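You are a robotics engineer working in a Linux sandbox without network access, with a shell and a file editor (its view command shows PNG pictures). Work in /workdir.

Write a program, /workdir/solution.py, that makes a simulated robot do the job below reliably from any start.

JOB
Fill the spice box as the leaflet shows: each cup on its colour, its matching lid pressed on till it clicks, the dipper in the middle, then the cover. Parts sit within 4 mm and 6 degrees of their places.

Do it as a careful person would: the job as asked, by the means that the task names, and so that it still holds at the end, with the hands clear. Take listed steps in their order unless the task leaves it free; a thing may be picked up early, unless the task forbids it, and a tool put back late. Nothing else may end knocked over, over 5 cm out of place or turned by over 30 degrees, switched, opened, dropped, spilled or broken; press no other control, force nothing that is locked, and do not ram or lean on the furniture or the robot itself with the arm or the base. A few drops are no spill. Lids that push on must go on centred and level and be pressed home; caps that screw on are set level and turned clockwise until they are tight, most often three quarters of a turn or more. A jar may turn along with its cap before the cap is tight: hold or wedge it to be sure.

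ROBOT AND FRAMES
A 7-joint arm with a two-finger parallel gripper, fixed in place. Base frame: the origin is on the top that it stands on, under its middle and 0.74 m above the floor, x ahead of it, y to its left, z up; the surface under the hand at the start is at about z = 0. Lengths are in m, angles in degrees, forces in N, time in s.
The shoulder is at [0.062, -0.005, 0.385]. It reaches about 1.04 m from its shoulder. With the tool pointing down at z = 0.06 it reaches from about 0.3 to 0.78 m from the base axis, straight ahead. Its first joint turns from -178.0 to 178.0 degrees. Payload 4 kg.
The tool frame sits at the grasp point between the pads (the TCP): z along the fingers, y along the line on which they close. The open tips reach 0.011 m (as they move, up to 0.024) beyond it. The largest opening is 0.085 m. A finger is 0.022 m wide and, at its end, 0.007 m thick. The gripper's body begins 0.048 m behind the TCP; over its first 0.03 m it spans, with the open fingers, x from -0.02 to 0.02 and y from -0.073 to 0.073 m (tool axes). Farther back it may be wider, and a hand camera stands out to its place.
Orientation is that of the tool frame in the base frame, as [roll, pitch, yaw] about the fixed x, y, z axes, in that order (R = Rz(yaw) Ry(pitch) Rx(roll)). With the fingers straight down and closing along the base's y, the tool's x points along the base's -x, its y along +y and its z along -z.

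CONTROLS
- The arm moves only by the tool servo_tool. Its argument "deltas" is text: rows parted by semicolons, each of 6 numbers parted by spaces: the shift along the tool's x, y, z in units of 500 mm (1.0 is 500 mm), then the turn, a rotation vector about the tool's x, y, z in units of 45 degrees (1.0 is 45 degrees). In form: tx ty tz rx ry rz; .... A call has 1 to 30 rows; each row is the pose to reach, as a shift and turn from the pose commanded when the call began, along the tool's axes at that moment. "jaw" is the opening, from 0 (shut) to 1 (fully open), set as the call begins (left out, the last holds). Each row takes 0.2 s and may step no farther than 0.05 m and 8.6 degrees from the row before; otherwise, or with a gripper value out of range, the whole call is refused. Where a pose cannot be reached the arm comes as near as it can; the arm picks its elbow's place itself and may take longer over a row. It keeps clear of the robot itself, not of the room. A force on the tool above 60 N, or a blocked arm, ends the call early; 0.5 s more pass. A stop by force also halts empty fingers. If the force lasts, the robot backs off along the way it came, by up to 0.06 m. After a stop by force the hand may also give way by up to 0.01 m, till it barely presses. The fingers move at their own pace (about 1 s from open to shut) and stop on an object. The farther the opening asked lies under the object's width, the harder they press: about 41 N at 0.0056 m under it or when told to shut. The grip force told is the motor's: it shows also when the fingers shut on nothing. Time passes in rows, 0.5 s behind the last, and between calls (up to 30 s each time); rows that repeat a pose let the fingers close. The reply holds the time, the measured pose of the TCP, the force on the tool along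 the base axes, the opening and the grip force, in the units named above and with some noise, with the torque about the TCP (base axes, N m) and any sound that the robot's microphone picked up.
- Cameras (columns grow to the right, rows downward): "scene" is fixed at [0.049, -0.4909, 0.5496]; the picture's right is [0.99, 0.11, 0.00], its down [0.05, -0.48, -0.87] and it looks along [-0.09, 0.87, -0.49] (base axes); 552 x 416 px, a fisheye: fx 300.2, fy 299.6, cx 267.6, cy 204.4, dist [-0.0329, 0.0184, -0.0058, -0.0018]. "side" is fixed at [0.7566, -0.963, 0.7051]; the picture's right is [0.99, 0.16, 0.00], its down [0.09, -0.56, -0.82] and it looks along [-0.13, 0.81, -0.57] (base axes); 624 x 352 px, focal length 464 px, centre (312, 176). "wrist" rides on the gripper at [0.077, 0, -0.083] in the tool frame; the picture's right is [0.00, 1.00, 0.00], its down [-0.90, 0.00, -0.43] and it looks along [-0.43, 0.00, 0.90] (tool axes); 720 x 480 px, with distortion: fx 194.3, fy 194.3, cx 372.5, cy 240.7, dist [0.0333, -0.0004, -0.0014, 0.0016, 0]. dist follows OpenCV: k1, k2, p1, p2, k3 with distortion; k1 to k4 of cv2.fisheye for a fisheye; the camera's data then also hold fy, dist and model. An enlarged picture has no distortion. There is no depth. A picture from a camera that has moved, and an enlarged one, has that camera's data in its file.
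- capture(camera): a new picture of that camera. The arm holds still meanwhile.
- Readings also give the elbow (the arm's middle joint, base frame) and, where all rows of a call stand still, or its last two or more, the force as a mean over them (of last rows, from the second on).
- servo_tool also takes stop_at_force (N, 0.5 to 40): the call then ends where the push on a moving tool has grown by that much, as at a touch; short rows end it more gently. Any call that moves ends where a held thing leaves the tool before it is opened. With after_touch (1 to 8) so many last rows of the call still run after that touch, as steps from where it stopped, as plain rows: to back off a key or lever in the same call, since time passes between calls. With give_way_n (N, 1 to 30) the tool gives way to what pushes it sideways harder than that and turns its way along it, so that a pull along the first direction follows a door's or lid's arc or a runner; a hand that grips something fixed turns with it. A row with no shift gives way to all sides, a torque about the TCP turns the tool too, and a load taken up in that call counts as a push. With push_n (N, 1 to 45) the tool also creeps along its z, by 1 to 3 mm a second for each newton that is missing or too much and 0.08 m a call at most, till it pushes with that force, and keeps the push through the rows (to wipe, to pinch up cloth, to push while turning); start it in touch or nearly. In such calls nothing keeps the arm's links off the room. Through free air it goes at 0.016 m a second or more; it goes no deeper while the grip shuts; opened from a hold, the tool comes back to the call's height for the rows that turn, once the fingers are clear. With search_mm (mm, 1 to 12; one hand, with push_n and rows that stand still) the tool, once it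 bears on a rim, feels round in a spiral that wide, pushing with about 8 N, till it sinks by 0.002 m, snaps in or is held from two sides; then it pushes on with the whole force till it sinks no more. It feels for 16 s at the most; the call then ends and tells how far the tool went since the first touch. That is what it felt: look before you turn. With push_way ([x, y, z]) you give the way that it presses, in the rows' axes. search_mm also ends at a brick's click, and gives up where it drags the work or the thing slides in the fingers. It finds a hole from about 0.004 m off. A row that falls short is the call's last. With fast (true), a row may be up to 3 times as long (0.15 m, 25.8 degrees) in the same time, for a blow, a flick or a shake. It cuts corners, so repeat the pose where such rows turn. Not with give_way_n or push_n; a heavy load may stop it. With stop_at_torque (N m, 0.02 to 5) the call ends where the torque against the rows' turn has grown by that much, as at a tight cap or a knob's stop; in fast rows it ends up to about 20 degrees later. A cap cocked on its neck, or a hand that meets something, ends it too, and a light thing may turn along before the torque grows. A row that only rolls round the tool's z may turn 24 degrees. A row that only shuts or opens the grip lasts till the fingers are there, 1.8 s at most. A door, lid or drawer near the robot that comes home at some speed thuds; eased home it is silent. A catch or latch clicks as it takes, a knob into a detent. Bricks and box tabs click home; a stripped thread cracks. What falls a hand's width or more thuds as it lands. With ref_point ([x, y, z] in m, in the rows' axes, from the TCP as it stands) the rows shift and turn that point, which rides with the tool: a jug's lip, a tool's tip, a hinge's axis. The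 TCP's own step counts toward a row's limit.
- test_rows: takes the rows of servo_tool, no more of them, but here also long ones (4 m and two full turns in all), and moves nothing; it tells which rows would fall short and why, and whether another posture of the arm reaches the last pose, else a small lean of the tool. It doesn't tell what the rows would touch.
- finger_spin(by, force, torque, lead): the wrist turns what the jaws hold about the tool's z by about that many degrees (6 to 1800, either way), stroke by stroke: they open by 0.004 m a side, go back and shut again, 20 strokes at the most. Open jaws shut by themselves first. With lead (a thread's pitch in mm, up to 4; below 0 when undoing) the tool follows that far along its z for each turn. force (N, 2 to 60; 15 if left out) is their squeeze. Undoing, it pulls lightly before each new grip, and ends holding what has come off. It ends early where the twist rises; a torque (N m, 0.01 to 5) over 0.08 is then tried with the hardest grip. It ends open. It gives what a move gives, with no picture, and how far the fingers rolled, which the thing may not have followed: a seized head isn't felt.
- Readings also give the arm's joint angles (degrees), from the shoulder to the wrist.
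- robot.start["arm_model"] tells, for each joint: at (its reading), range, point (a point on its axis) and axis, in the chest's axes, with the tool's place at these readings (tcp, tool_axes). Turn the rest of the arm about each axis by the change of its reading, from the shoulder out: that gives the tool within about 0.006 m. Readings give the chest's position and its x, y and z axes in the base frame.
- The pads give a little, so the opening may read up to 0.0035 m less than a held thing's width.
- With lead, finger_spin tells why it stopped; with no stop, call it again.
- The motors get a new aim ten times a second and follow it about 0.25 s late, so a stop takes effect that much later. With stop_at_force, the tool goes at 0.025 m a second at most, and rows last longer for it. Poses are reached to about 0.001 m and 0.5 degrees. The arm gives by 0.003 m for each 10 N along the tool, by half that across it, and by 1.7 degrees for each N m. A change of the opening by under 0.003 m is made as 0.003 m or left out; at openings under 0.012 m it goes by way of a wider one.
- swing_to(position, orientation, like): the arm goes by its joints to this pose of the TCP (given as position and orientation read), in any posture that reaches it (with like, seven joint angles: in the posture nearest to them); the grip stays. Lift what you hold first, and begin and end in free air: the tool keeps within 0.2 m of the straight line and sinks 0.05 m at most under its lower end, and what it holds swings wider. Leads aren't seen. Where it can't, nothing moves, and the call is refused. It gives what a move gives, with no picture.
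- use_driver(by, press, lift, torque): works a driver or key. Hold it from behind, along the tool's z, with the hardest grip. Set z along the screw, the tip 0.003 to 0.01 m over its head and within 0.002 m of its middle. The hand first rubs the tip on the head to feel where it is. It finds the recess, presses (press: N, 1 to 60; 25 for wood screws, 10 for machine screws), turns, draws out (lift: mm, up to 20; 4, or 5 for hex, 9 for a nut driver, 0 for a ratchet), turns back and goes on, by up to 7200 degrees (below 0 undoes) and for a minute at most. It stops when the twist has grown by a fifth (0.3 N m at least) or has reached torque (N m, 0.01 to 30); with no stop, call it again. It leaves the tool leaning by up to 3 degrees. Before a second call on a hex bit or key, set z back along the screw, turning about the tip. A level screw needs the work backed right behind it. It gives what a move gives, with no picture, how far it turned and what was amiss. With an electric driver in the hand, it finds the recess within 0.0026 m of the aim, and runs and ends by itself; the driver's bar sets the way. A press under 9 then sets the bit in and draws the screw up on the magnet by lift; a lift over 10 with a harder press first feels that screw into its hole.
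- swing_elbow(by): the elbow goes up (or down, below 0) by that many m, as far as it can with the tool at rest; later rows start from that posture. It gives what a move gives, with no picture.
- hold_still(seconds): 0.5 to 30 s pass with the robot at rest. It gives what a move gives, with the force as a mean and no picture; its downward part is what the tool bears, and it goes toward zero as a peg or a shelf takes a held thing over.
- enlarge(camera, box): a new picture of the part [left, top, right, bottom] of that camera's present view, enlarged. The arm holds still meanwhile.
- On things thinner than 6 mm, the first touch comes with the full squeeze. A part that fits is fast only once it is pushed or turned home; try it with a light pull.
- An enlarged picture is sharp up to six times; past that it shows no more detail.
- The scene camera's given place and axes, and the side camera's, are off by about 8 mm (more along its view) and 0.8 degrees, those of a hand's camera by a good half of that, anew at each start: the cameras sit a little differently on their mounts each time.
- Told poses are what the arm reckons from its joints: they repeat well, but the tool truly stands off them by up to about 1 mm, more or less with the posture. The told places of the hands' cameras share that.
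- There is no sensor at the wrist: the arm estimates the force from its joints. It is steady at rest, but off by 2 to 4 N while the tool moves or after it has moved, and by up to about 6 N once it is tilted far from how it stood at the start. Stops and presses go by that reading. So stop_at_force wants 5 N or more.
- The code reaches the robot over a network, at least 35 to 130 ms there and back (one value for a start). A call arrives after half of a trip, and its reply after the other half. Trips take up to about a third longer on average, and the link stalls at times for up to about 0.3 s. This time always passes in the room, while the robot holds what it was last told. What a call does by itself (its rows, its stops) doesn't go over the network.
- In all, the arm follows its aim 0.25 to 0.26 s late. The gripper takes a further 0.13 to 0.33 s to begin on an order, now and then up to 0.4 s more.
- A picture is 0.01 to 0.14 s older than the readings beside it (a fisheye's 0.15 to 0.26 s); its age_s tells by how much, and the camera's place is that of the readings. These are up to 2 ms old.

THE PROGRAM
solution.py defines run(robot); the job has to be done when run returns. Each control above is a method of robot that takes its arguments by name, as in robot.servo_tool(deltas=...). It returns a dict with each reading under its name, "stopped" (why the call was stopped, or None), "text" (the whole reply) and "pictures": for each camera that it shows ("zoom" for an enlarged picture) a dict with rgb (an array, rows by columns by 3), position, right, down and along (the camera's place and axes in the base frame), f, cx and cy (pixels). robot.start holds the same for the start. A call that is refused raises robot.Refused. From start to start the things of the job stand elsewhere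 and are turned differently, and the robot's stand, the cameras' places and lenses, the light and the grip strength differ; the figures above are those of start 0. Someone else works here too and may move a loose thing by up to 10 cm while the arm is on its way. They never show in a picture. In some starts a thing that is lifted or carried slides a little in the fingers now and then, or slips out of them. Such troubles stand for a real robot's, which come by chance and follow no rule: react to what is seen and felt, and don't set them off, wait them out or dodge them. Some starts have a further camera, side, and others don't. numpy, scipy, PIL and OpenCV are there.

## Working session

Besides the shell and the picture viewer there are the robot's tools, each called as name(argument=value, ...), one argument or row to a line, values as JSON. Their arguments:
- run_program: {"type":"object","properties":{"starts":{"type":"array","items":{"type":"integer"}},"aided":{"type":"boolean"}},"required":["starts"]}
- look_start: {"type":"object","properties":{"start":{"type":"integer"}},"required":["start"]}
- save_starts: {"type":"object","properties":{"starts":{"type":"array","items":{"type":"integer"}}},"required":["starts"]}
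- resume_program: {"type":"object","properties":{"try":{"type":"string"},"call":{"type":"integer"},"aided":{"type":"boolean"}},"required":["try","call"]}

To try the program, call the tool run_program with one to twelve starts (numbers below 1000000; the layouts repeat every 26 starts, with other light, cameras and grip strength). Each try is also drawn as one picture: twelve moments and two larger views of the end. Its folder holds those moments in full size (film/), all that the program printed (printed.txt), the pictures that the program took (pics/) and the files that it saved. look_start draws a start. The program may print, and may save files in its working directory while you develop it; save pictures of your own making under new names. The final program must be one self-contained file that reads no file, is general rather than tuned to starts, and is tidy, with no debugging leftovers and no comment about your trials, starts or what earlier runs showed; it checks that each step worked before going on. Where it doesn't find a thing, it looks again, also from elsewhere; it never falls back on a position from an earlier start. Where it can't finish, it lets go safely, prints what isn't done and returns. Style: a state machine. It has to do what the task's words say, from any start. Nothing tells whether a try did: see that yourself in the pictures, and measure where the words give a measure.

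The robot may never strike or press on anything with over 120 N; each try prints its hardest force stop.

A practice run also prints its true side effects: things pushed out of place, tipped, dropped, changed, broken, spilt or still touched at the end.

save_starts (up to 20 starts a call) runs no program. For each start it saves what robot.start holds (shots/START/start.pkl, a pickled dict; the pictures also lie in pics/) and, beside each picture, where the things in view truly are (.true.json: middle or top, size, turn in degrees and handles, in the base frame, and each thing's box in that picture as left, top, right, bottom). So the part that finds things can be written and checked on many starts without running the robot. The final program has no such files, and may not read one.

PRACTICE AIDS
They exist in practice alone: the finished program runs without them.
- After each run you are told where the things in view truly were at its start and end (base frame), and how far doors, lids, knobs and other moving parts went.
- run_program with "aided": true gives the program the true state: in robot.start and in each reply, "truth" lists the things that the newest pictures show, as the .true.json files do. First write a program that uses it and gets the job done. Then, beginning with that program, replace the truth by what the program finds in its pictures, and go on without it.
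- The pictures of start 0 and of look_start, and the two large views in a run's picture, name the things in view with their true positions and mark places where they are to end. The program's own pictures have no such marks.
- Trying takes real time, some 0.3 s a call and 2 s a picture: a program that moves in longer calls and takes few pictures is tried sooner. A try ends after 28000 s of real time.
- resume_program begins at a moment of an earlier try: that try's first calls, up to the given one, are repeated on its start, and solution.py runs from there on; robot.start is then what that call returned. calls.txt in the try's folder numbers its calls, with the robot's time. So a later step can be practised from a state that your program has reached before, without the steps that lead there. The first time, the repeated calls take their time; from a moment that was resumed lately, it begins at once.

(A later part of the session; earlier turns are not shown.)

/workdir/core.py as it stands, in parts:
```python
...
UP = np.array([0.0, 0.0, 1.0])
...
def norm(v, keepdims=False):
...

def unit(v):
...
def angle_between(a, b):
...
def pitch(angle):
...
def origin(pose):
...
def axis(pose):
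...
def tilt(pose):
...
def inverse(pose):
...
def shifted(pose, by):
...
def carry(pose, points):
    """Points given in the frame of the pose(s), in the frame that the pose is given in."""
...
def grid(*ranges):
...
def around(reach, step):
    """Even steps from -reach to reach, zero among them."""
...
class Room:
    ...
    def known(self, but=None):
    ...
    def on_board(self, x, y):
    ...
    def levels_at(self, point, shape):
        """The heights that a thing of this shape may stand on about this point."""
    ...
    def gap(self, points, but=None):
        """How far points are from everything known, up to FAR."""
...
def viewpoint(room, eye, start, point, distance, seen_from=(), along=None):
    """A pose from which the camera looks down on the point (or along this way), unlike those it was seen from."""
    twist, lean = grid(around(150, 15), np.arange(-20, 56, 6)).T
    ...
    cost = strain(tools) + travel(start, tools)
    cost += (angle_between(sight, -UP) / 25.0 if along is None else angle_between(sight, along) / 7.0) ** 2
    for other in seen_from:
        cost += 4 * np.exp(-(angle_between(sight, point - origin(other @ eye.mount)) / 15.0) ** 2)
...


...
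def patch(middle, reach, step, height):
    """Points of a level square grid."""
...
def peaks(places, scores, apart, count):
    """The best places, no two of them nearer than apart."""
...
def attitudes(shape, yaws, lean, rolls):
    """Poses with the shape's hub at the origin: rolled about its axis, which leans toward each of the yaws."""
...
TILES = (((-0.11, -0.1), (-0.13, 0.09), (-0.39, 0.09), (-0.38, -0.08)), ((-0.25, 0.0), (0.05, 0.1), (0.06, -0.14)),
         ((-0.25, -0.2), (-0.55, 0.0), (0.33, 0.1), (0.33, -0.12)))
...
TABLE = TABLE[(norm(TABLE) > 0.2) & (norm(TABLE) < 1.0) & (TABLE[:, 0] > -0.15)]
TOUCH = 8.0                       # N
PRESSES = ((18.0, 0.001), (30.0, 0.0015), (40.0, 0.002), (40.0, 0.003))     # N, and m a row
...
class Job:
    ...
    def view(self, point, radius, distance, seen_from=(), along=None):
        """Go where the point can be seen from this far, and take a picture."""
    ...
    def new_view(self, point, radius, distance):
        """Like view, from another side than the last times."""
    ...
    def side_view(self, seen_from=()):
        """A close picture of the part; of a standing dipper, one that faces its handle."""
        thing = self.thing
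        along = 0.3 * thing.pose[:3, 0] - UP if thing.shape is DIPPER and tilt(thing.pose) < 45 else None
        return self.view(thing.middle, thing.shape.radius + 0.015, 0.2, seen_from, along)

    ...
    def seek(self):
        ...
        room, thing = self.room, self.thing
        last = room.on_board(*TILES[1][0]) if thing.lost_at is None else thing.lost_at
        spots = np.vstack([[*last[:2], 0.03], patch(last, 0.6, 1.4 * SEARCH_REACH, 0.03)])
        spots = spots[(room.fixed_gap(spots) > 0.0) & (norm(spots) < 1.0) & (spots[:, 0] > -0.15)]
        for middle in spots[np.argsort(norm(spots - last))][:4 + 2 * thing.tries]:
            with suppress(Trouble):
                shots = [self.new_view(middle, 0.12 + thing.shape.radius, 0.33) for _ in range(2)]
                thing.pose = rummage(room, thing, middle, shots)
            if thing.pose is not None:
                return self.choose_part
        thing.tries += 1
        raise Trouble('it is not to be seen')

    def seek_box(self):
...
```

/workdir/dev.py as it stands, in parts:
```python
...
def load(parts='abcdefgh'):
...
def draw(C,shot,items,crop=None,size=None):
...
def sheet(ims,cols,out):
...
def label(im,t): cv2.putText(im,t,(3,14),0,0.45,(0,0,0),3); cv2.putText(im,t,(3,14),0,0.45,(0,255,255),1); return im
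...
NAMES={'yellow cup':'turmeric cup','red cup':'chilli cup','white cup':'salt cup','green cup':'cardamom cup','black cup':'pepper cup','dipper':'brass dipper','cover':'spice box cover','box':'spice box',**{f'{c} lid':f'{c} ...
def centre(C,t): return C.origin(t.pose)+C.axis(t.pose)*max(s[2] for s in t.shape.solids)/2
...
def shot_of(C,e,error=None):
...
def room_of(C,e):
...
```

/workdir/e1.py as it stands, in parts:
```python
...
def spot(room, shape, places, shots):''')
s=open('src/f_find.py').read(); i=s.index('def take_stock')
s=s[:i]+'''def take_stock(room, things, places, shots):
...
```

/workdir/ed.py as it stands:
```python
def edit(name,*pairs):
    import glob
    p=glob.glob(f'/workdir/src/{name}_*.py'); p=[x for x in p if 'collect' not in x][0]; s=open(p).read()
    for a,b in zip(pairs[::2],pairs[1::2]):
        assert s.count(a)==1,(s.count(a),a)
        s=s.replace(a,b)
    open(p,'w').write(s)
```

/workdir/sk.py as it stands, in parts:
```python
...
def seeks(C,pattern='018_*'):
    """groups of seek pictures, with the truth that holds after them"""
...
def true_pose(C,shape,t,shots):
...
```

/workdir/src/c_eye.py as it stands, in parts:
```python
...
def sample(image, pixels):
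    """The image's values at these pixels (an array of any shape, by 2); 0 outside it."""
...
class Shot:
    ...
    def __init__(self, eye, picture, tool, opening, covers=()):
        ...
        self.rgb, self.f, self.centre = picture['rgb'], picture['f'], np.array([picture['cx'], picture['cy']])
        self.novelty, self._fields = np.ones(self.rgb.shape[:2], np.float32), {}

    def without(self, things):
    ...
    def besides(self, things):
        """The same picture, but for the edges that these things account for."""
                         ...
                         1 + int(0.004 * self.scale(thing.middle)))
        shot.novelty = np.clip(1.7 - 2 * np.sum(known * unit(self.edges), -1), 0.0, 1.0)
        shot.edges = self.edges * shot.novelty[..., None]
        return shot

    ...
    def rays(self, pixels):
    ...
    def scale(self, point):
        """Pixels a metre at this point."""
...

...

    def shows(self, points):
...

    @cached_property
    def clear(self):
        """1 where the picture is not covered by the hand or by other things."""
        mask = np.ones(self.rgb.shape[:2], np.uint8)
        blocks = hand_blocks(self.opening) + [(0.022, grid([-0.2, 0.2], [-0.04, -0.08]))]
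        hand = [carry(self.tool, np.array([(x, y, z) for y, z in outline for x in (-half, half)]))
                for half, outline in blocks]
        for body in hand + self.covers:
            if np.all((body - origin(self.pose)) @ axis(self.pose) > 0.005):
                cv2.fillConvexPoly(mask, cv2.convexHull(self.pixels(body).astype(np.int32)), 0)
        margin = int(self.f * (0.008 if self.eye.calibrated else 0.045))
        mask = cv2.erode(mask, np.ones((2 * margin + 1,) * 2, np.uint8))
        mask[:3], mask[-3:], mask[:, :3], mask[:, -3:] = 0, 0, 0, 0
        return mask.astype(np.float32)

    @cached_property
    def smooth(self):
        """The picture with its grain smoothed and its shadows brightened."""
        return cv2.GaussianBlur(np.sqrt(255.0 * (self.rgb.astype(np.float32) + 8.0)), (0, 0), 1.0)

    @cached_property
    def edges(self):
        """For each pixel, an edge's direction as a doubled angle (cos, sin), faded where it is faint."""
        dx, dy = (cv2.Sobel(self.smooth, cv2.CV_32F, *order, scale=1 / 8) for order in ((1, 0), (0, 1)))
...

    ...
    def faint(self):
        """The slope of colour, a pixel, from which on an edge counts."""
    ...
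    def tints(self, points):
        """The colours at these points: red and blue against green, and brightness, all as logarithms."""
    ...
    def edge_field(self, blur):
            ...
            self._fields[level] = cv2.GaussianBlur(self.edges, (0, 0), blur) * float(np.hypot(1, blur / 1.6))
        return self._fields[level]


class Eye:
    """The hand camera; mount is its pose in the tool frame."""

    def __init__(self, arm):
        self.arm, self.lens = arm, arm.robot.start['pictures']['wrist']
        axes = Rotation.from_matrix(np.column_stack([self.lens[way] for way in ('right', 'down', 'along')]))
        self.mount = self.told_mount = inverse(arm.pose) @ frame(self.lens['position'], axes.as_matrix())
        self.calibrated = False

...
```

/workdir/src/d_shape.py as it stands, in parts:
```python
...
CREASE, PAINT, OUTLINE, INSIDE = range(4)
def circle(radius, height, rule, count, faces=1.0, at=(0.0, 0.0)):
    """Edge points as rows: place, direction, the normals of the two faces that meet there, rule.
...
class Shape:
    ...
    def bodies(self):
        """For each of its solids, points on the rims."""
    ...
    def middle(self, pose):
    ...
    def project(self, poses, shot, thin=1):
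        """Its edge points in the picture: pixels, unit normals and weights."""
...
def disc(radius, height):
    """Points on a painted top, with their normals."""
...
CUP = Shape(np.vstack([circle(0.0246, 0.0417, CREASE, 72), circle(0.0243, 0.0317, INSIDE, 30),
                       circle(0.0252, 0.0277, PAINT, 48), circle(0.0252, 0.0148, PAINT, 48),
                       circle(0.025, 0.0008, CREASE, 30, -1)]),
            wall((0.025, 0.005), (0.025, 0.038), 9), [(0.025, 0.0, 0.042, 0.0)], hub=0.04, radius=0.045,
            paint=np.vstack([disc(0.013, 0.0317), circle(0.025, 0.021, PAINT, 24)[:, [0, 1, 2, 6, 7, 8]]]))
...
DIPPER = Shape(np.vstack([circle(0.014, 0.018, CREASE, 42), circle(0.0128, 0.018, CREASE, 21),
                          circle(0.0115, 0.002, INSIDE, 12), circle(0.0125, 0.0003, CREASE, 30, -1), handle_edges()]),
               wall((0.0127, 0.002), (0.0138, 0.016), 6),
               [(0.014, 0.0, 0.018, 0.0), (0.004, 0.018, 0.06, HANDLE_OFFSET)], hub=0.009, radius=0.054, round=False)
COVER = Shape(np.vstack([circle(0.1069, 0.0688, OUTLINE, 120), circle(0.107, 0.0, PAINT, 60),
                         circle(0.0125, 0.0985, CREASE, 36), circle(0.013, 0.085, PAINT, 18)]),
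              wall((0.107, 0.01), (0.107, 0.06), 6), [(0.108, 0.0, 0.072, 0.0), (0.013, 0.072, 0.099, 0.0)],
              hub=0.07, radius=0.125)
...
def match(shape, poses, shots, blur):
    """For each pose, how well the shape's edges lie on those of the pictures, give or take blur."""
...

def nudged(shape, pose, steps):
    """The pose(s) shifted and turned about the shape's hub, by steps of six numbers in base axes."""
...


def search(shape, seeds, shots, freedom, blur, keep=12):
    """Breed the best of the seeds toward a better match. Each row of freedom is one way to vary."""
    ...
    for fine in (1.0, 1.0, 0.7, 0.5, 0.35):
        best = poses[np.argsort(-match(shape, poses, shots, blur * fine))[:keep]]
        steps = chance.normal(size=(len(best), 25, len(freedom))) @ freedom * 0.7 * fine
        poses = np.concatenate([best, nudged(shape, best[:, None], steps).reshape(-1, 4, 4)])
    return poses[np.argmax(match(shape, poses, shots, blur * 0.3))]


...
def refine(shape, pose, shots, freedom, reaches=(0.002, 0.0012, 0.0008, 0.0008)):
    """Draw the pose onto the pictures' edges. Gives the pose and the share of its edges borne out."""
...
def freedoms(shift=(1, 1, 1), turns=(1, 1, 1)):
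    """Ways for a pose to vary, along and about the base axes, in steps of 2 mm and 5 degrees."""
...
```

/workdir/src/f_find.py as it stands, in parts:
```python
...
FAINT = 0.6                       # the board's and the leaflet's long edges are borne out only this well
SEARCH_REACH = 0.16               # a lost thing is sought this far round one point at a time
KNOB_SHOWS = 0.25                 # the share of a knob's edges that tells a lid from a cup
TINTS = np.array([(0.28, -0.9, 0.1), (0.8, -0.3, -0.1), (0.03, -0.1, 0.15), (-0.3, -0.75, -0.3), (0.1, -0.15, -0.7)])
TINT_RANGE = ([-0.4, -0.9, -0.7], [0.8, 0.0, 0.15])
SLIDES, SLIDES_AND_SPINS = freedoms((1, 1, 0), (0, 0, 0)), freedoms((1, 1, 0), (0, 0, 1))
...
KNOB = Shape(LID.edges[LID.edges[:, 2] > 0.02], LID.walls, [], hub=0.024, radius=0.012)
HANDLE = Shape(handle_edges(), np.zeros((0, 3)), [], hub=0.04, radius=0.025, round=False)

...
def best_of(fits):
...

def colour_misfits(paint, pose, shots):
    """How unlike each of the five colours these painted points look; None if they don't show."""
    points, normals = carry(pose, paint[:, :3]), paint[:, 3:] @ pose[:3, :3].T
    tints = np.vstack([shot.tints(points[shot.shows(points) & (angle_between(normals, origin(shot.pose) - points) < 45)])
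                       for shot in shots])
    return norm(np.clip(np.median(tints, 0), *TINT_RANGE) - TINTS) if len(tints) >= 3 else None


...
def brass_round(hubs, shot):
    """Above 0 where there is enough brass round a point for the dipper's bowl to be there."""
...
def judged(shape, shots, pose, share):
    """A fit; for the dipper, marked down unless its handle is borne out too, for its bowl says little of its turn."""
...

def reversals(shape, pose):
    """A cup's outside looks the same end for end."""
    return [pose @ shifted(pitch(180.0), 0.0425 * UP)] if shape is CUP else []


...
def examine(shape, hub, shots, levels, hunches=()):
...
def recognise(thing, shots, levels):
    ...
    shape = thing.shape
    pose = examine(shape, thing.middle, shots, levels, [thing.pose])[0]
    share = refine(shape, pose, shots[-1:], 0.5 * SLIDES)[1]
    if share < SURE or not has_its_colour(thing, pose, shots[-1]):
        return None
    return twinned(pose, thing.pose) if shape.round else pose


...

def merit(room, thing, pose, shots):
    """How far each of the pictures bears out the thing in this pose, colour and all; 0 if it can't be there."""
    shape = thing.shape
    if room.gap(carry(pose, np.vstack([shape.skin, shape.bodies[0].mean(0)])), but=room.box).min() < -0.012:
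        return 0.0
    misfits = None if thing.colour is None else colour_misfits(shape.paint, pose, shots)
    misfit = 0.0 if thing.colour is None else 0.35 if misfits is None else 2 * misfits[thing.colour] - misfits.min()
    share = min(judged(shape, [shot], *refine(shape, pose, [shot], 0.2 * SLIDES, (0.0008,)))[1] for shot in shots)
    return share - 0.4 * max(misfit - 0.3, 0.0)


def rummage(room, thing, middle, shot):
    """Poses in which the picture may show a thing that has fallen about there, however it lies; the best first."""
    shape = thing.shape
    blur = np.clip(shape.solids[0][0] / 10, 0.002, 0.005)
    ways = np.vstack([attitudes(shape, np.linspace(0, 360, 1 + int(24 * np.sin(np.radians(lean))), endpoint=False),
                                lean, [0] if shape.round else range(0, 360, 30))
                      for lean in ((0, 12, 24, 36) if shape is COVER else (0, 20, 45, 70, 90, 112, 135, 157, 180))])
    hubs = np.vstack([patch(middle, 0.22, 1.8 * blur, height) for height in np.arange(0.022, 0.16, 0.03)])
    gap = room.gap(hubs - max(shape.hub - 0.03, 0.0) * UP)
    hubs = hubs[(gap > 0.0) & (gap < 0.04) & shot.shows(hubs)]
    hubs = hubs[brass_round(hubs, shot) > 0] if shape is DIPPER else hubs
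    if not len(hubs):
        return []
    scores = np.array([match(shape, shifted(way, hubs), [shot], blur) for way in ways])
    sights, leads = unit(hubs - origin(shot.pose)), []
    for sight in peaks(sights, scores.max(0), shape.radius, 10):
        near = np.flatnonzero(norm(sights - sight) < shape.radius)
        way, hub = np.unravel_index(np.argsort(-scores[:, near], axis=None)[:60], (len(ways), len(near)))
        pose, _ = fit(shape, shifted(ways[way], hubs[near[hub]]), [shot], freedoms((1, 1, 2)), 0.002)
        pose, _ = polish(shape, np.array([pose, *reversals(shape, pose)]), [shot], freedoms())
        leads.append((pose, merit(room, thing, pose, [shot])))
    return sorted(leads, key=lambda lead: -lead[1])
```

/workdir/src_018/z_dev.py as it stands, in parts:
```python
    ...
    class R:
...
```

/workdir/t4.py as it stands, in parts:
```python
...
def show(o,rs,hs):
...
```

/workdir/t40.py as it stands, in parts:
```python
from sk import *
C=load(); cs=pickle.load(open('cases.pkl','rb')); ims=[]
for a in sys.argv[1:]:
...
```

View /workdir/v/a.png

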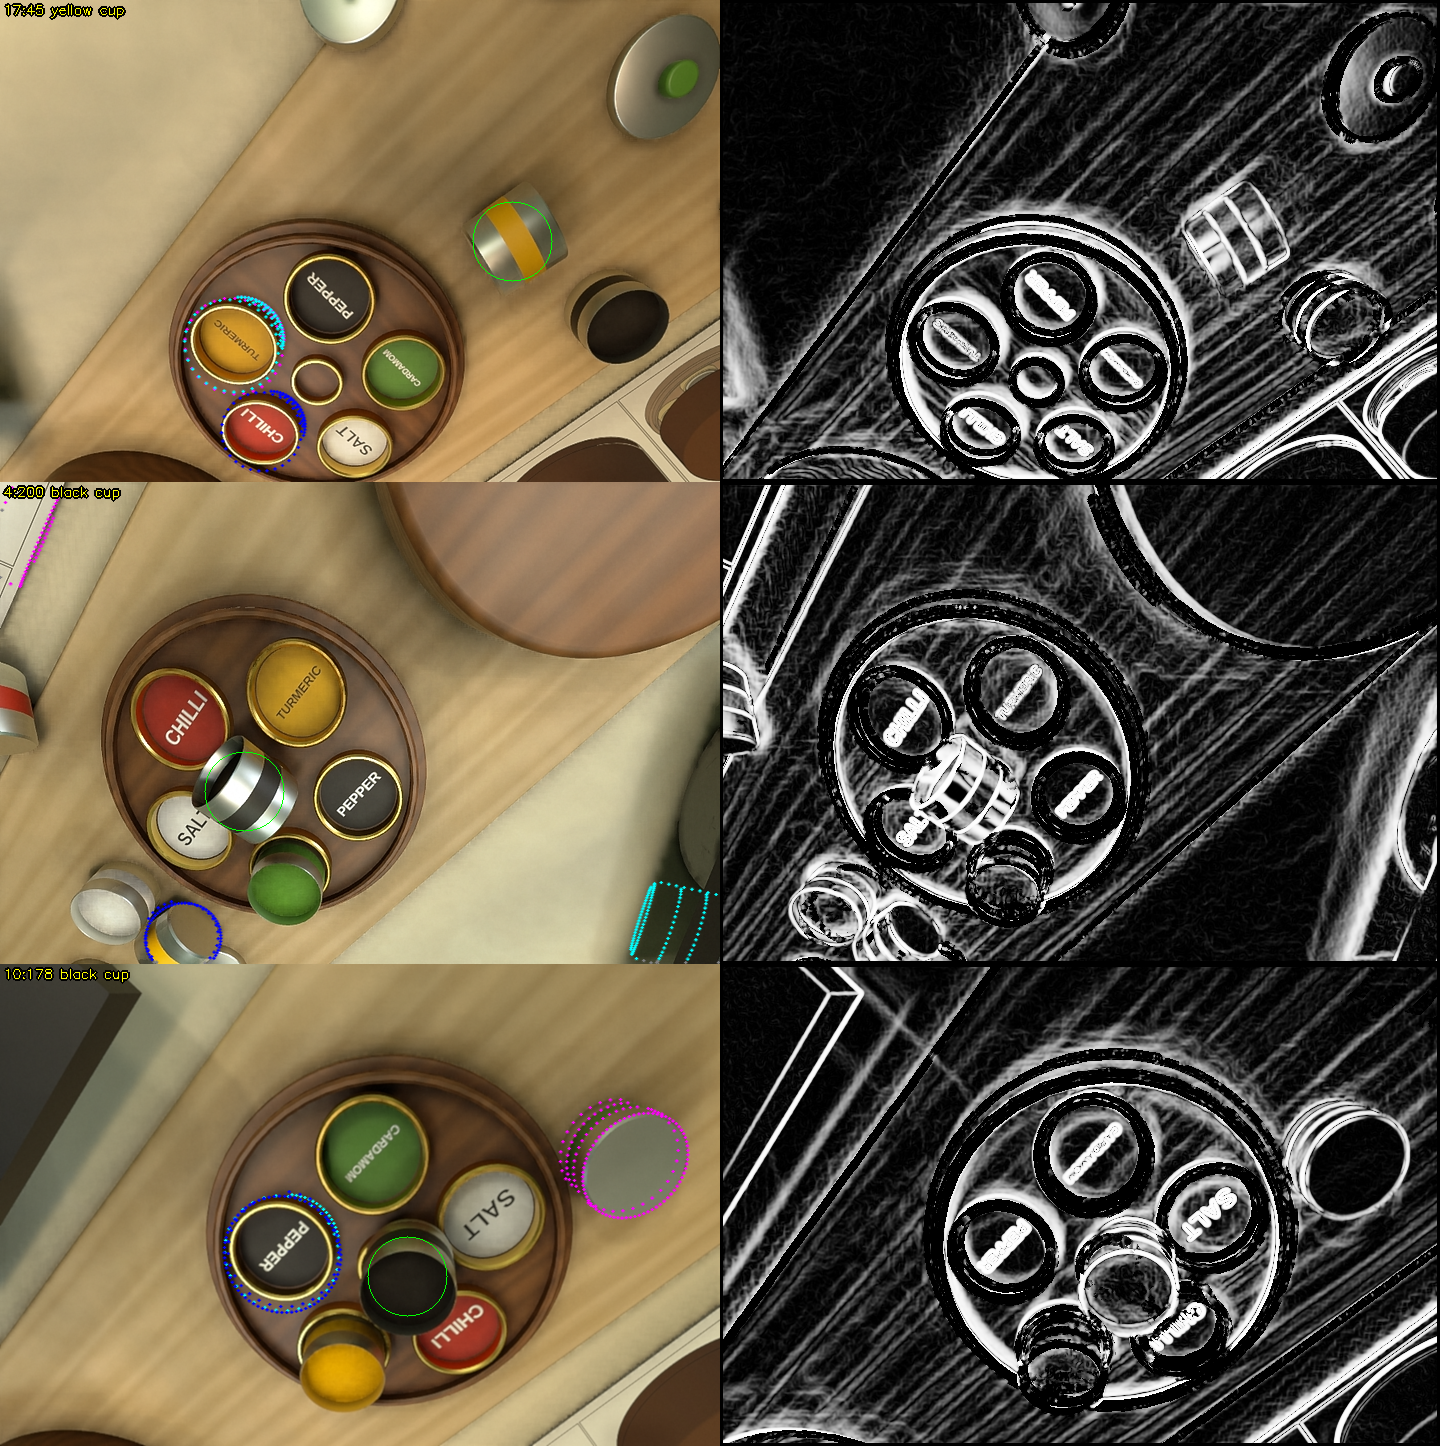

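```bash
cd /workdir; cat > t41.py <<'E'
from sk import *
from multiprocessing import Pool
C=load(); cs=[c for c in pickle.load(open('cases.pkl','rb')) if c[3]=='pos' and c[1].thing.endswith('cup')]
def slope(s):
    dx,dy=(cv2.Sobel(s.smooth,cv2.CV_32F,*o,scale=1/8) for o in((1,0),(0,1))); return np.sqrt((dx*dx+dy*dy).sum(-1))
def linemod(n,m,r,k):
    u=C.unit(n.edges); ang=np.arctan2(u[...,1],u[...,0])/2; d=np.dstack([np.cos(ang),np.sin(ang)]); g=np.dstack(np.meshgrid(np.arange(m.shape[1]),np.arange(m.shape[0])))
    ridge=(m>=C.sample(m,g+d))&(m>=C.sample(m,g-d)); st=ridge*m*m/(m*m+(k*n.faint)**2)*n.clear*n.novelty
    K=cv2.getStructuringElement(cv2.MORPH_ELLIPSE,(2*r+1,)*2)
    return np.array([cv2.GaussianBlur(cv2.dilate((st*np.clip((np.cos(2*(ang-b*np.pi/12))-0.6)/0.3,0,1)).astype(np.float32),K),(0,0),r/2) for b in range(12)])
def lm_match(shape,poses,s,F):
    px,nm,sh=shape.project(poses,s,thin=3); b=np.rint(np.arctan2(nm[...,1],nm[...,0])*12/np.pi).astype(int)%12
    x=np.clip(px[...,0],0,F.shape[2]-1).astype(int); y=np.clip(px[...,1],0,F.shape[1]-1).astype(int)
    return (sh*F[b,y,x]).sum(1)/((sh*(0.5+0.5*s.clear[y,x])).sum(1)+5)
def one(c):
    run,e,t,kind=c; room,th=room_of(C,e); s=shot_of(C,e); shape=th.shape
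    r=s.rays(np.array([360,240.])); o=C.origin(s.pose); mid=o+r*(0.03-o[2])/r[2]; blur=0.0025
    ways=np.vstack([C.attitudes(shape,np.linspace(0,360,1+int(24*np.sin(np.radians(l))),endpoint=False),l,[0]) for l in(0,20,45,70,90,112,135,157,180)])
    hubs=np.vstack([C.patch(mid,0.22,0.005,h) for h in np.arange(0.022,0.16,0.03)]); gap=room.gap(hubs-0.01*C.UP); hubs=hubs[(gap>0)&(gap<0.04)&s.shows(hubs)]
    m=slope(s); out=[]
    n0=s.besides(room.known()+[room.board]); sharp=np.maximum(m-cv2.GaussianBlur(m,(0,0),3),0)
    n1=s.besides(room.known()+[room.board]); n1.edges=(n1.edges*(sharp**2/(sharp**2+(0.7*s.faint)**2))[...,None]).astype(np.float32)
    rr=max(2,int(0.002*s.scale(mid))); F=[linemod(n0,m,rr,k) for k in(1.5,2.5)]
    for fn in(lambda p:C.match(shape,p,[n1],blur),lambda p:lm_match(shape,p,s,F[0]),lambda p:lm_match(shape,p,s,F[1])):
        sc=np.array([fn(C.shifted(w,hubs)) for w in ways]); b=sc.argmax(0); cen=hubs-0.019*C.axis(ways)[b]
        sg=C.unit(cen-o); pk=C.peaks(np.column_stack([sg,1e-9*np.arange(len(sg))]),sc.max(0),0.06,12); ts=C.unit(np.array(t['centre'])-o)
        out.append(next((i for i,p in enumerate(pk) if C.norm(p[:3]-ts)<0.03),12))
    return out
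with Pool(2) as P: R=np.array(P.map(one,cs[::3],1))
print(R.T); print((R==0).mean(0),(R<3).mean(0),(R<12).mean(0))
E
export OMP_NUM_THREADS=1 OPENBLAS_NUM_THREADS=1; time timeout 575 python3 t41.py
```

```text
[[ 2  4  0  0  0  0  0 12  0 12 12  1  0  0  2  3 12  0 10  4  0 12  0  0
   0  0  5  2  4  0  0  2 12  0  0  0  0  0  0  2  3 12  0  0  0  0  0  0]
 [ 1  1  0  0  0  0  0 12  0  0  6  1  0  0  0  1 10  0  0  0  0  0  0  0
   0  0  0  1  3  0  0  1  2  0  0  0  0  0  0  1  3  0  0  0  0  0  0  0]
 [ 0  0  0  0  0  0  0 12  0  0  6  1  0  0  0  1 12  0  0  0  0  0  0  0
   0  0  0  1  3  0  0  1  4  0  0  0  0  0  0  1  6  0  0  0  0  0  0  0]]
[0.58333333 0.72916667 0.77083333] [0.70833333 0.89583333 0.875     ] [0.85416667 0.97916667 0.95833333]
real	9m8.069s
user	17m31.416s
sys	0m22.666s
```

```bash
cd /workdir; python3 - <<'E'
from ed import edit
edit('c', """    @cached_property
    def edges(self):
        \"\"\"For each pixel, an edge's direction as a doubled angle (cos, sin), faded where it is faint.\"\"\"
        dx, dy = (cv2.Sobel(self.smooth, cv2.CV_32F, *order, scale=1 / 8) for order in ((1, 0), (0, 1)))
        xx, yy, xy = (dx * dx).sum(-1), (dy * dy).sum(-1), (dx * dy).sum(-1)
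        return np.dstack([xx - yy, 2 * xy]) * (self.clear / (xx + yy + self.faint ** 2))[..., None]
""", """    @cached_property
    def slopes(self):
        \"\"\"For each pixel, the squared slope of colour, and its direction as a doubled angle (cos, sin) times that.\"\"\"
        dx, dy = (cv2.Sobel(self.smooth, cv2.CV_32F, *order, scale=1 / 8) for order in ((1, 0), (0, 1)))
        xx, yy, xy = (dx * dx).sum(-1), (dy * dy).sum(-1), (dx * dy).sum(-1)
        return xx + yy, np.dstack([xx - yy, 2 * xy])

    @cached_property
    def edges(self):
        \"\"\"For each pixel, an edge's direction as a doubled angle, faded where it is faint.\"\"\"
        steep, way = self.slopes
        return way * (self.clear * self.novelty / (steep + self.faint ** 2))[..., None]

    @cached_property
    def lines(self):
        \"\"\"The edges thinned to lines, in one layer for each of twelve directions.\"\"\"
        steep, way = self.slopes
        angle = np.arctan2(way[..., 1], way[..., 0]) / 2
        pixels, across = np.dstack(np.indices(steep.shape)[::-1]), np.dstack([np.cos(angle), np.sin(angle)])
        crest = steep >= np.maximum(sample(steep, pixels + across), sample(steep, pixels - across))
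        strength = crest * self.clear * self.novelty * steep / (steep + (1.8 * self.faint) ** 2)
        return [strength * np.clip(np.cos(2 * angle - k * np.pi / 6) / 0.3 - 2, 0.0, 1.0) for k in range(12)]
""", """        shot.novelty = np.clip(1.7 - 2 * np.sum(known * unit(self.edges), -1), 0.0, 1.0)
        shot.edges = self.edges * shot.novelty[..., None]
""", """        shot.novelty = np.clip(1.7 - 2 * np.sum(known * unit(self.edges), -1), 0.0, 1.0)
""", """        return self._fields[level]
""", """        return self._fields[level]

    def line_field(self, blur):
        \"\"\"The layers of lines, each line widened by about that many pixels.\"\"\"
        reach = max(int(round(0.8 * blur)), 1)
        if reach not in self._line_fields:
            brush = cv2.getStructuringElement(cv2.MORPH_ELLIPSE, (2 * reach + 1,) * 2)
            self._line_fields[reach] = np.array([cv2.GaussianBlur(cv2.dilate(layer, brush), (0, 0), reach / 2)
                                                 for layer in self.lines])
        return self._line_fields[reach]
""", """        self.novelty, self._fields = np.ones(self.rgb.shape[:2], np.float32), {}
""", """        self.novelty, self._fields, self._line_fields = np.ones(self.rgb.shape[:2], np.float32), {}, {}
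""")
edit('d', """def nudged(""", """def trace(shape, poses, shots, blur):
    \"\"\"Like match, but it counts only sharp lines, and none twice. This holds up better amid clutter.\"\"\"
    total, weight = np.zeros(len(poses)), np.zeros(len(poses))
    for shot in shots:
        field = shot.line_field(blur * shot.scale(shape.middle(poses).mean(0)))
        for part in np.array_split(np.arange(len(poses)), len(poses) // 1500 + 1):
            pixels, normals, shows = shape.project(poses[part], shot, thin=3 if blur > 0.001 else 1)
            layer = np.rint(np.arctan2(normals[..., 1], normals[..., 0]) * 12 / np.pi).astype(int) % 12
            x, y = (np.clip(pixels[..., k] + 0.5, 0, shot.rgb.shape[1 - k] - 1).astype(int) for k in (0, 1))
            total[part] += np.sum(shows * field[layer, y, x], 1)
            weight[part] += np.sum(shows * (0.5 + 0.5 * shot.clear[y, x]), 1)
    return total / (weight + 5.0)


def nudged(""", "def search(shape, seeds, shots, freedom, blur, keep=12):", "def search(shape, seeds, shots, freedom, blur, measure=match, keep=12):",
"best = poses[np.argsort(-match(shape, poses, shots, blur * fine))[:keep]]","best = poses[np.argsort(-measure(shape, poses, shots, blur * fine))[:keep]]",
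"return poses[np.argmax(match(shape, poses, shots, blur * 0.3))]","return poses[np.argmax(measure(shape, poses, shots, blur * 0.3))]")
s=open('src/f_find.py').read(); i=s.index('def merit')
s=s[:i]+'''def merit(room, thing, pose, shots):
    """How far each of the pictures bears out the thing in this pose, colour and all; 0 if it can't be there."""
    shape = thing.shape
    if room.gap(carry(pose, np.vstack([shape.skin, shape.bodies[0].mean(0)])), but=room.box).min() < -0.012:
        return 0.0
    misfits = None if thing.colour is None else colour_misfits(shape.paint, pose, shots)
    misfit = 0.0 if thing.colour is None else 0.35 if misfits is None else 2 * misfits[thing.colour] - misfits.min()
    share = min(judged(shape, [shot], pose, trace(shape, pose[None], [shot], 0.0007)[0])[1] for shot in shots)
    return share - 0.4 * max(misfit - 0.3, 0.0)


def home_in(room, thing, seeds, shots):
    """The thing's best pose near the seeds, whichever way it lies, and the merit of that."""
    shape = thing.shape
    pose = search(shape, seeds, shots, freedoms((1, 1, 2)), 0.0025, trace)
    poses = [refine(shape, seed, shots, freedoms())[0] for seed in (pose, *reversals(shape, pose))]
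    return best_of((pose, merit(room, thing, pose, shots)) for pose in poses)


def rummage(room, thing, middle, shot):
    """Poses in which the picture may show a thing that has fallen about there, however it lies; the best first."""
    shape = thing.shape
    blur = np.clip(shape.solids[0][0] / 9, 0.002, 0.005)
    ways = np.vstack([attitudes(shape, np.linspace(0, 360, 1 + int(24 * np.sin(np.radians(lean))), endpoint=False),
                                lean, [0] if shape.round else range(0, 360, 30))
                      for lean in ((0, 12, 24, 36) if shape is COVER else (0, 20, 45, 70, 90, 112, 135, 157, 180))])
    hubs = np.vstack([patch(middle, 0.22, 1.8 * blur, height) for height in np.arange(0.022, 0.16, 0.03)])
    gap = room.gap(hubs - max(shape.hub - 0.03, 0.0) * UP)
    hubs = hubs[(gap > 0.0) & (gap < 0.04) & shot.shows(hubs)]
    hubs = hubs[brass_round(hubs, shot) > 0] if shape is DIPPER else hubs
    if not len(hubs):
        return []
    scores = np.array([trace(shape, shifted(way, hubs), [shot], blur) for way in ways])
    sights, leads = unit(hubs - origin(shot.pose)), []
    for sight in peaks(sights, scores.max(0), 1.4 * shape.radius, 12):
        near = np.flatnonzero(norm(sights - sight) < 1.4 * shape.radius)
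        way, hub = np.unravel_index(np.argsort(-scores[:, near], axis=None)[:60], (len(ways), len(near)))
        leads.append(home_in(room, thing, shifted(ways[way], hubs[near[hub]]), [shot]))
    return sorted(leads, key=lambda lead: -lead[1])
'''
open('src/f_find.py','w').write(s)
E
cat > t39.py <<'E'
from sk import *
from multiprocessing import Pool
C=load()
def one(c):
    run,e,t,kind=c; room,th=room_of(C,e); s=shot_of(C,e); t0=time.time()
    r=s.rays(np.array([360,240.])); o=C.origin(s.pose); mid=o+r*(0.03-o[2])/r[2]
    n=s.besides(room.known()+[room.board]); L=C.rummage(room,th,mid,n); out=[]
    others=[np.array(e.truth[NAMES[p.name]]['centre']) for p in room.parts if p is not th and p.pose is None and NAMES[p.name] in e.truth]
    for p,m in L:
        th.pose=p; d=lambda x:C.norm(s.pixels(centre(C,th))-s.pixels(x))/s.scale(th.middle)
        out.append((d(np.array(t['centre']))<0.015,m,C.tilt(p),C.norm(centre(C,th)-t['centre']),any(d(x)<0.02 for x in others),C.refine(th.shape,p,[n],0.2*C.SLIDES,(0.0008,))[1]))
    return run,e.call,e.thing,kind,t['tilt'],out,time.time()-t0
if __name__=='__main__':
    cs=pickle.load(open('cases.pkl','rb'))
    with Pool(2) as P: R=P.map(one,cs[int(sys.argv[2])::int(sys.argv[1])],1)
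    T=[];F=[]
    for run,call,name,kind,tl,out,dt in R:
        tr=[o for o in out if o[0]]; fa=max([o[1] for o in out if not o[0] and not o[4]]+[0]); F.append(fa)
        good=tr and abs(tr[0][2]-tl)<20 and tr[0][1]>fa
        if tr and kind=='pos': T.append(tr[0][1])
        if (kind=='pos' and not good): print(run[:3],run[9:],call,name,kind,'t',tl,'true',[('%.2f t%.0f d%.0f'%(o[1],o[2],o[3]*1000)) for o in tr[:1]],'false %.2f'%fa)
    print('true',np.sort(T).round(2)); print('false',np.sort(F).round(2)); print('time',np.mean([r[-1] for r in R]))
E
export OMP_NUM_THREADS=1 OPENBLAS_NUM_THREADS=1; timeout 570 python3 t39.py 4 0
```

```text
018 10 178 black cup pos t 5 true ['0.42 t167 d24'] false 0.36
018 11 135 white cup pos t 32 true ['0.43 t14 d7'] false 0.59
018 16 197 black cup pos t 0 true ['0.80 t174 d7'] false 0.42
018 17 126 white cup pos t 5 true ['0.67 t178 d2'] false 0.36
018 17 194 black cup pos t 29 true ['0.55 t4 d4'] false 0.31
018 2 70 yellow cup pos t 0 true ['0.54 t178 d1'] false 0.36
018 4 54 yellow cup pos t 180 true ['0.00 t3 d17'] false 0.25
018 4 135 white cup pos t 0 true ['0.46 t166 d9'] false 0.44
018 9 117 yellow cup pos t 180 true ['0.56 t159 d14'] false 0.39
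018 9 197 green cup pos t 16 true ['0.00 t17 d3'] false 0.38
true [0.   0.   0.41 0.42 0.43 0.46 0.47 0.53 0.53 0.54 0.55 0.55 0.56 0.56
 0.62 0.62 0.63 0.65 0.65 0.67 0.67 0.67 0.67 0.68 0.69 0.69 0.7  0.71
 0.72 0.72 0.74 0.74 0.74 0.74 0.75 0.78 0.8  0.81 0.85]
false [0.22 0.23 0.23 0.24 0.25 0.26 0.26 0.28 0.3  0.31 0.31 0.31 0.32 0.32
 0.33 0.34 0.34 0.35 0.35 0.35 0.35 0.36 0.36 0.36 0.36 0.36 0.37 0.38
 0.38 0.38 0.38 0.38 0.39 0.39 0.39 0.39 0.39 0.4  0.42 0.43 0.44 0.44
 0.45 0.49 0.59 0.59]
time 7.167459627856379
```

```bash
cd /workdir; cat > t42.py <<'E'
from sk import *
C=load(); cs=[c for c in pickle.load(open('cases.pkl','rb')) if c[3]=='pos' and c[1].thing.endswith('cup')]
FILL=C.Shape(C.circle(0.0243,0.0317,C.INSIDE,48,faces=1.6),np.zeros((0,3)),[],hub=0.03,radius=0.025)
rows=[]; ims=[]
for run,e,t,kind in cs:
    room,th=room_of(C,e); s=shot_of(C,e); p,sh=true_pose(C,C.CUP,t,[s])
    if sh<0.5: continue
    op=C.angle_between(C.axis(p),C.origin(s.pose)-C.CUP.middle(p))<90
    if not op: p=C.reversals(C.CUP,p)[0]
    a=C.angle_between(C.axis(p),C.origin(s.pose)-C.CUP.middle(p))
    if a>75: continue
    pts=C.patch([0,0],0.022,0.003,0.0317); pts=pts[C.norm(pts[:,:2])<0.022]; d=C.carry(C.inverse(p),C.origin(s.pose)[None])-pts
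    pts=C.carry(p,pts[C.norm((pts+d*0.01/d[:,2:])[:,:2])<0.022])
    if len(pts)<3: continue
    tin=s.tints(pts); mis=C.norm(np.clip(np.median(tin,0),*C.TINT_RANGE)-C.TINTS)[th.colour]
    edge=C.trace(FILL,p[None],[s],0.0007)[0]; lab='?' if abs(t['tilt']-90)<3 else 'open' if op else 'closed'
    rows.append((lab,th.name[:-4],a,edge,mis))
    if lab!='open' or th.colour==2 or mis>0.35 : ims.append(label(draw(C,s,[],crop=(np.array(t['centre']),0.036),size=140),'%s%s %.2f %.2f'%(lab[0],th.name[0],edge,mis)))
for col in C.COLOUR_NAMES:
    r=[x for x in rows if x[0]=='open' and x[1]==col]; print(col,len(r),'edge',np.percentile([x[3] for x in r],[0,10,50]).round(2),'mis',np.percentile([x[4] for x in r],[50,90,100]).round(2))
sheet(ims[:60],10,'v/a.png')
E
python3 t42.py
```

```text
yellow 18 edge [0.23 0.28 0.41] mis [0.16 0.26 0.29]
red 18 edge [0.12 0.18 0.28] mis [0.29 0.43 0.53]
white 24 edge [0.15 0.2  0.39] mis [0.19 0.31 0.43]
green 18 edge [0.04 0.18 0.28] mis [0.36 0.43 0.44]
black 20 edge [0.17 0.24 0.36] mis [0.07 0.12 0.15]
```

View /workdir/v/a.png

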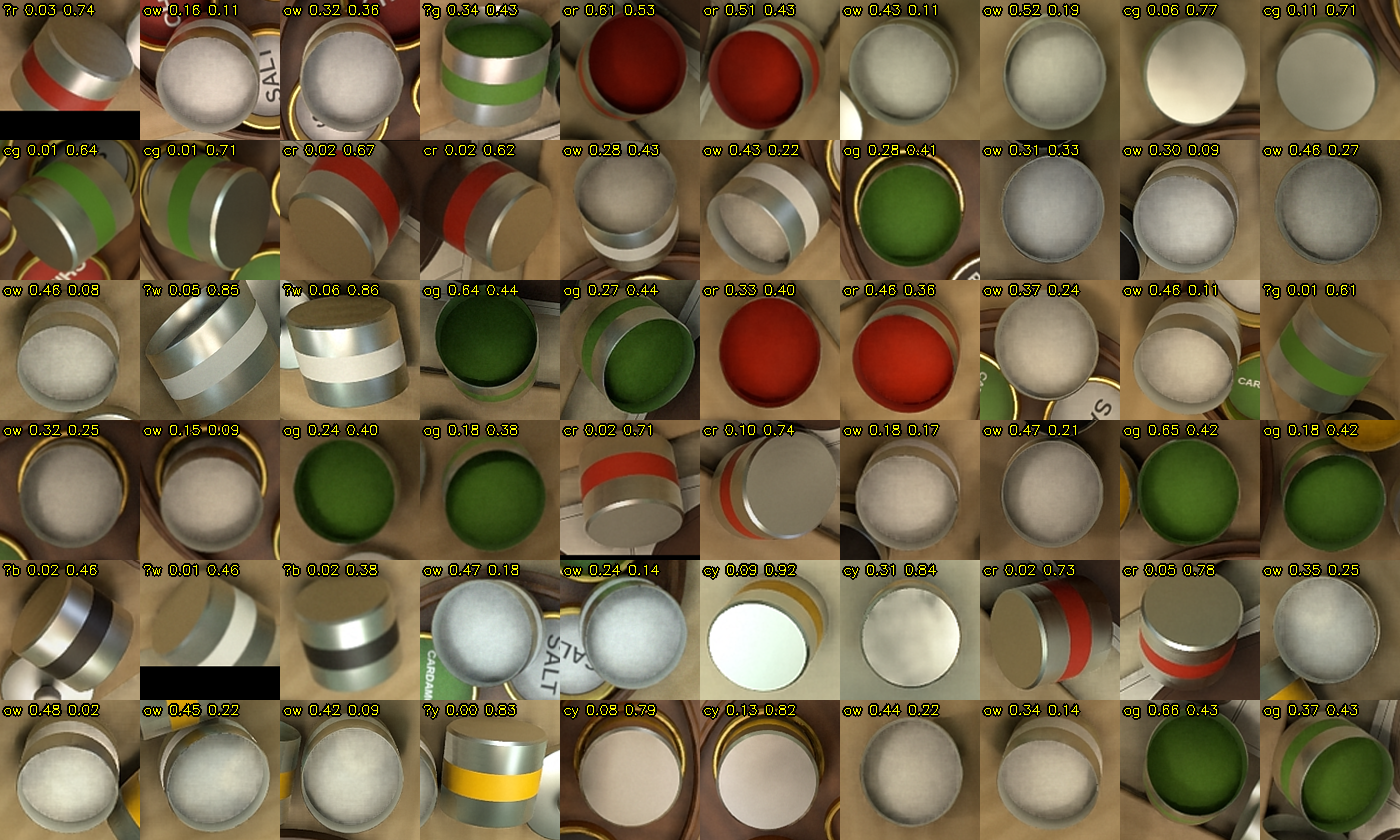

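```bash
cd /workdir; python3 - <<'E'
from ed import edit
s=open('src/f_find.py').read(); i=s.index('def merit')
s=s[:i]+'''def merit(thing, pose, shot):
    """How far the picture bears out the thing in this pose, colour and all."""
    misfits = None if thing.colour is None else colour_misfits(thing.shape.paint, pose, [shot], 62)
    misfit = 0.0 if misfits is None else 2 * misfits[thing.colour] - misfits.min()
    share = trace(thing.shape, pose[None], [shot], 0.0007)[0]
    return judged(thing.shape, [shot], pose, share)[1] - 0.4 * max(misfit - 0.4, 0.0)


def home_in(thing, seeds, shots):
    """The thing's best pose near the seeds, whichever way it lies."""
    pose = search(thing.shape, seeds, shots, freedoms((1, 1, 2)), 0.0025, trace)
    return right_way_up(thing, refine(thing.shape, pose, shots, freedoms())[0], shots)


def rummage(room, thing, middle, shot):
    """Poses in which the picture may show a thing that has fallen about there, however it lies; the best first."""
    shape = thing.shape
    blur = np.clip(shape.solids[0][0] / 9, 0.002, 0.005)
    ways = np.vstack([attitudes(shape, np.linspace(0, 360, 1 + int(24 * np.sin(np.radians(lean))), endpoint=False),
                                lean, [0] if shape.round else range(0, 360, 30))
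                      for lean in ((0, 12, 24, 36) if shape is COVER else (0, 20, 45, 70, 90, 112, 135, 157, 180))])
    hubs = np.vstack([patch(middle, 0.22, 1.8 * blur, height) for height in np.arange(0.022, 0.16, 0.03)])
    gap = room.gap(hubs - max(shape.hub - 0.03, 0.0) * UP)
    hubs = hubs[(gap > 0.0) & (gap < 0.04) & shot.shows(hubs)]
    hubs = hubs[brass_round(hubs, shot) > 0] if shape is DIPPER else hubs
    if not len(hubs):
        return []
    scores = np.array([trace(shape, shifted(way, hubs), [shot], blur) for way in ways])
    sights, leads = unit(hubs - origin(shot.pose)), []
    for sight in peaks(sights, scores.max(0), 1.4 * shape.radius, 12):
        near = np.flatnonzero(norm(sights - sight) < 1.4 * shape.radius)
        way, hub = np.unravel_index(np.argsort(-scores[:, near], axis=None)[:60], (len(ways), len(near)))
        pose = home_in(thing, shifted(ways[way], hubs[near[hub]]), [shot])
        leads.append((merit(thing, pose, shot), pose))
    return [pose for worth, pose in sorted(leads, key=lambda lead: -lead[0]) if worth > LIKELY]


def confirm(room, thing, lead, shots):
    """The thing's pose if a second picture bears out the lead from the first, and there is room for it; else None."""
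    shape = thing.shape
    leans = grid([0], [0], [0], around(15, 15), around(15, 15), [0] if shape.round else around(30, 30))
    depths = np.outer(around(0.04, 0.002), unit(shape.middle(lead) - origin(shots[0].pose)))
    pose = home_in(thing, shifted(nudged(shape, lead, leans)[:, None], depths).reshape(-1, 4, 4), shots)
    plain = examine(shape, shape.middle(pose), shots, room.levels_at(origin(pose), shape), [pose])[0]
    worth, pose = max(((merit(thing, one, shots[-1]), one) for one in (right_way_up(thing, plain, shots), pose)),
                      key=lambda found: found[0] + 0.05 * (tilt(found[1]) < 0.1))
    fits = room.gap(carry(pose, np.vstack([shape.skin, shape.bodies[0].mean(0)])), but=room.box).min() > -0.012
    return pose if fits and worth > LIKELY + 0.04 else None
'''
open('src/f_find.py','w').write(s)
edit('f','''def reversals(shape, pose):
    """A cup's outside looks the same end for end."""
    return [pose @ shifted(pitch(180.0), 0.0425 * UP)] if shape is CUP else []
''','''def right_way_up(thing, pose, shots):
    """A cup's outside looks the same end for end: the open end is told by the spice in it."""
    def openness(pose):
        tint = tint_of(FILLING.paint, pose, shots, 62)
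        if tint is None:
            return 0.0
        return (min(trace(FILLING, pose[None], shots, 0.0007)[0], 0.25) - 0.13 + 0.08 * (tilt(pose) < 45)
                + 0.5 * (norm(tint - STEEL) - norm(tint - TINTS[thing.colour])))

    return max(pose, pose @ shifted(pitch(180.0), 0.0425 * UP), key=openness) if thing.shape is CUP else pose
''','''def colour_misfits(paint, pose, shots):
    """How unlike each of the five colours these painted points look; None if they don't show."""
    points, normals = carry(pose, paint[:, :3]), paint[:, 3:] @ pose[:3, :3].T
    tints = np.vstack([shot.tints(points[shot.shows(points) & (angle_between(normals, origin(shot.pose) - points) < 45)])
                       for shot in shots])
    return norm(np.clip(np.median(tints, 0), *TINT_RANGE) - TINTS) if len(tints) >= 3 else None
''','''def tint_of(paint, pose, shots, aslant):
    """The tint of those painted points that are seen at most this much aslant; None if there are too few."""
    points, normals = carry(pose, paint[:, :3]), paint[:, 3:] @ pose[:3, :3].T
    seen = [shot.shows(points) & (angle_between(normals, origin(shot.pose) - points) < aslant) for shot in shots]
    tints = np.vstack([shot.tints(points[some]) for shot, some in zip(shots, seen)])
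    return np.clip(np.median(tints, 0), *TINT_RANGE) if len(tints) >= 3 else None


def colour_misfits(paint, pose, shots, aslant=45):
    """How unlike each of the five colours these painted points look; None if they don't show."""
    tint = tint_of(paint, pose, shots, aslant)
    return None if tint is None else norm(tint - TINTS)
''','''TINT_RANGE =''','''STEEL = (0.1, -0.25, -0.05)
TINT_RANGE =''','''SEARCH_REACH = 0.16               # a lost thing is sought this far round one point at a time
''','''LIKELY = 0.4                      # the merit from which on a lead to a lost thing is followed up
''','''HANDLE = Shape(''','''FILLING = Shape(circle(0.0243, 0.0317, INSIDE, 48, faces=1.6), np.zeros((0, 3)), [], hub=0.03, radius=0.025,
                paint=disc(0.013, 0.0317))
HANDLE = Shape(''','''    pose = examine(shape, thing.middle, shots, levels, [thing.pose])[0]
    share =''','''    pose = examine(shape, thing.middle, shots, levels, [thing.pose])[0]
    if tilt(thing.pose) > 45:
        pose = right_way_up(thing, pose, shots)
    share =''')
edit('h','''        spots = np.vstack([[*last[:2], 0.03], patch(last, 0.6, 1.4 * SEARCH_REACH, 0.03)])
''','''        spots = np.vstack([[*last[:2], 0.03], patch(last, 0.6, SEARCH_STEP, 0.03)])
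''','''            with suppress(Trouble):
                shots = [self.new_view(middle, 0.12 + thing.shape.radius, 0.33) for _ in range(2)]
                thing.pose = rummage(room, thing, middle, shots)
            if thing.pose is not None:
                return self.choose_part
''','''            with suppress(Trouble):
                wide = self.new_view(middle, 0.14 + radius, 0.35).besides(known)
                for lead in rummage(room, thing, middle, wide)[:3]:
                    close = self.view(thing.shape.middle(lead), 0.03 + radius, 0.2 + radius, [wide.tool])
                    thing.pose = confirm(room, thing, lead, [wide, close.besides(known)])
                    if thing.pose is not None:
                        return self.choose_part
''','''[:4 + 2 * thing.tries]:''','''[:9 + 4 * thing.tries]:''','''        last = room.on_board(*TILES[1][0])''','''        known, radius = room.known() + [room.board], thing.shape.radius
        last = room.on_board(*TILES[1][0])''','''TOUCH = 8.0 ''','''SEARCH_STEP = 0.18                # between the spots at which a lost thing is sought
TOUCH = 8.0 ''','''        """A close picture of the part; of a standing dipper, one that faces its handle."""
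        thing = self.thing
        along = 0.3 * thing.pose[:3, 0] - UP if thing.shape is DIPPER and tilt(thing.pose) < 45 else None
''','''        """A close picture of the part: facing the handle of a standing dipper, or an end of a lying cup."""
        thing, along = self.thing, None
        if thing.shape is DIPPER and tilt(thing.pose) < 45:
            along = np.outer([0.3], thing.pose[:3, 0]) - UP
        elif thing.shape is CUP and abs(tilt(thing.pose) - 90) < 25 and not self.views:
            along = np.outer([0.7, -0.7], axis(thing.pose)) - UP
''')
edit('e','''    cost += (angle_between(sight, -UP) / 25.0 if along is None else angle_between(sight, along) / 7.0) ** 2
''','''    cost += (angle_between(sight, -UP) / 25 if along is None else angle_between(sight, along[:, None]).min(0) / 7) ** 2
''','(or along this way), unlike those it was seen from."""','(or one of these ways), unlike earlier ones."""')
E
cat > t43.py <<'E'
from sk import *
from multiprocessing import Pool
C=load()
def cases(pat):
    seen={}
    for run,a,b,t in seeks(C,pat):
        if not t: continue
        key=(run,a.thing,tuple(np.round(t['centre'],2))); v=[shot_of(C,e).shows(np.array(t['centre'])+0.02*np.vstack([np.eye(3),-np.eye(3)])).mean() for e in(a,b)]
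        kind='pos' if min(v)==1 and t['call']==b.call else 'neg' if max(v)==0 else None
        if kind and seen.get((key,kind),0)<1: seen[key,kind]=1; yield run,a,b,t,kind
def one(c):
    run,a,b,t,kind=c; room,th=room_of(C,a); th.pose=None; known=room.known()+[room.board]; S=[shot_of(C,e).besides(known) for e in(a,b)]; s=S[0]
    r=s.rays(np.array([360,240.])); o=C.origin(s.pose); mid=o+r*(0.03-o[2])/r[2]; L=C.rummage(room,th,mid,s)[:3]; res='none'
    for k,p in enumerate(L):
        q=C.confirm(room,th,p,S)
        if q is not None:
            th.pose=q; d=C.norm(centre(C,th)-t['centre']); res='ok' if d<0.005 and abs(C.tilt(q)-t['tilt'])<10 else 'BAD d%.0f t%.0f m%.2f'%(d*1000,C.tilt(q),C.merit(th,q,S[1])); break
    return run,a.call,a.thing,kind,t['tilt'],len(L),res
if __name__=='__main__':
    cs=[c for p in sys.argv[1:] for c in cases(p)]
    with Pool(2) as P: R=P.map(one,cs,1)
    print(len(R),'pos',sum(r[3]=='pos' for r in R),'ok',sum(r[-1]=='ok' for r in R))
    for r in R:
        if (r[3],r[-1]) not in(('pos','ok'),('neg','none')): print(*r)
E
export OMP_NUM_THREADS=1 OPENBLAS_NUM_THREADS=1; nohup python3 t43.py '018_*' '016_*' > t43.out 2>&1; cat t43.out
```

```text
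99 pos 75 ok 64
018_start10 148 green cup pos 180 3 none
018_start10 178 black cup pos 5 1 none
018_start11 167 green cup pos 0 2 none
018_start14 196 black cup pos 83 3 BAD d1 t96 m0.64
018_start2 127 white cup pos 0 0 none
018_start24 76 red cup pos 0 0 none
018_start24 185 black cup pos 0 1 none
018_start4 241 white cup pos 0 3 none
018_start9 117 yellow cup pos 180 3 none
016_start8 193 dipper pos 0 1 BAD d5 t2 m0.52
016_start9 234 dipper pos 0 0 none
```

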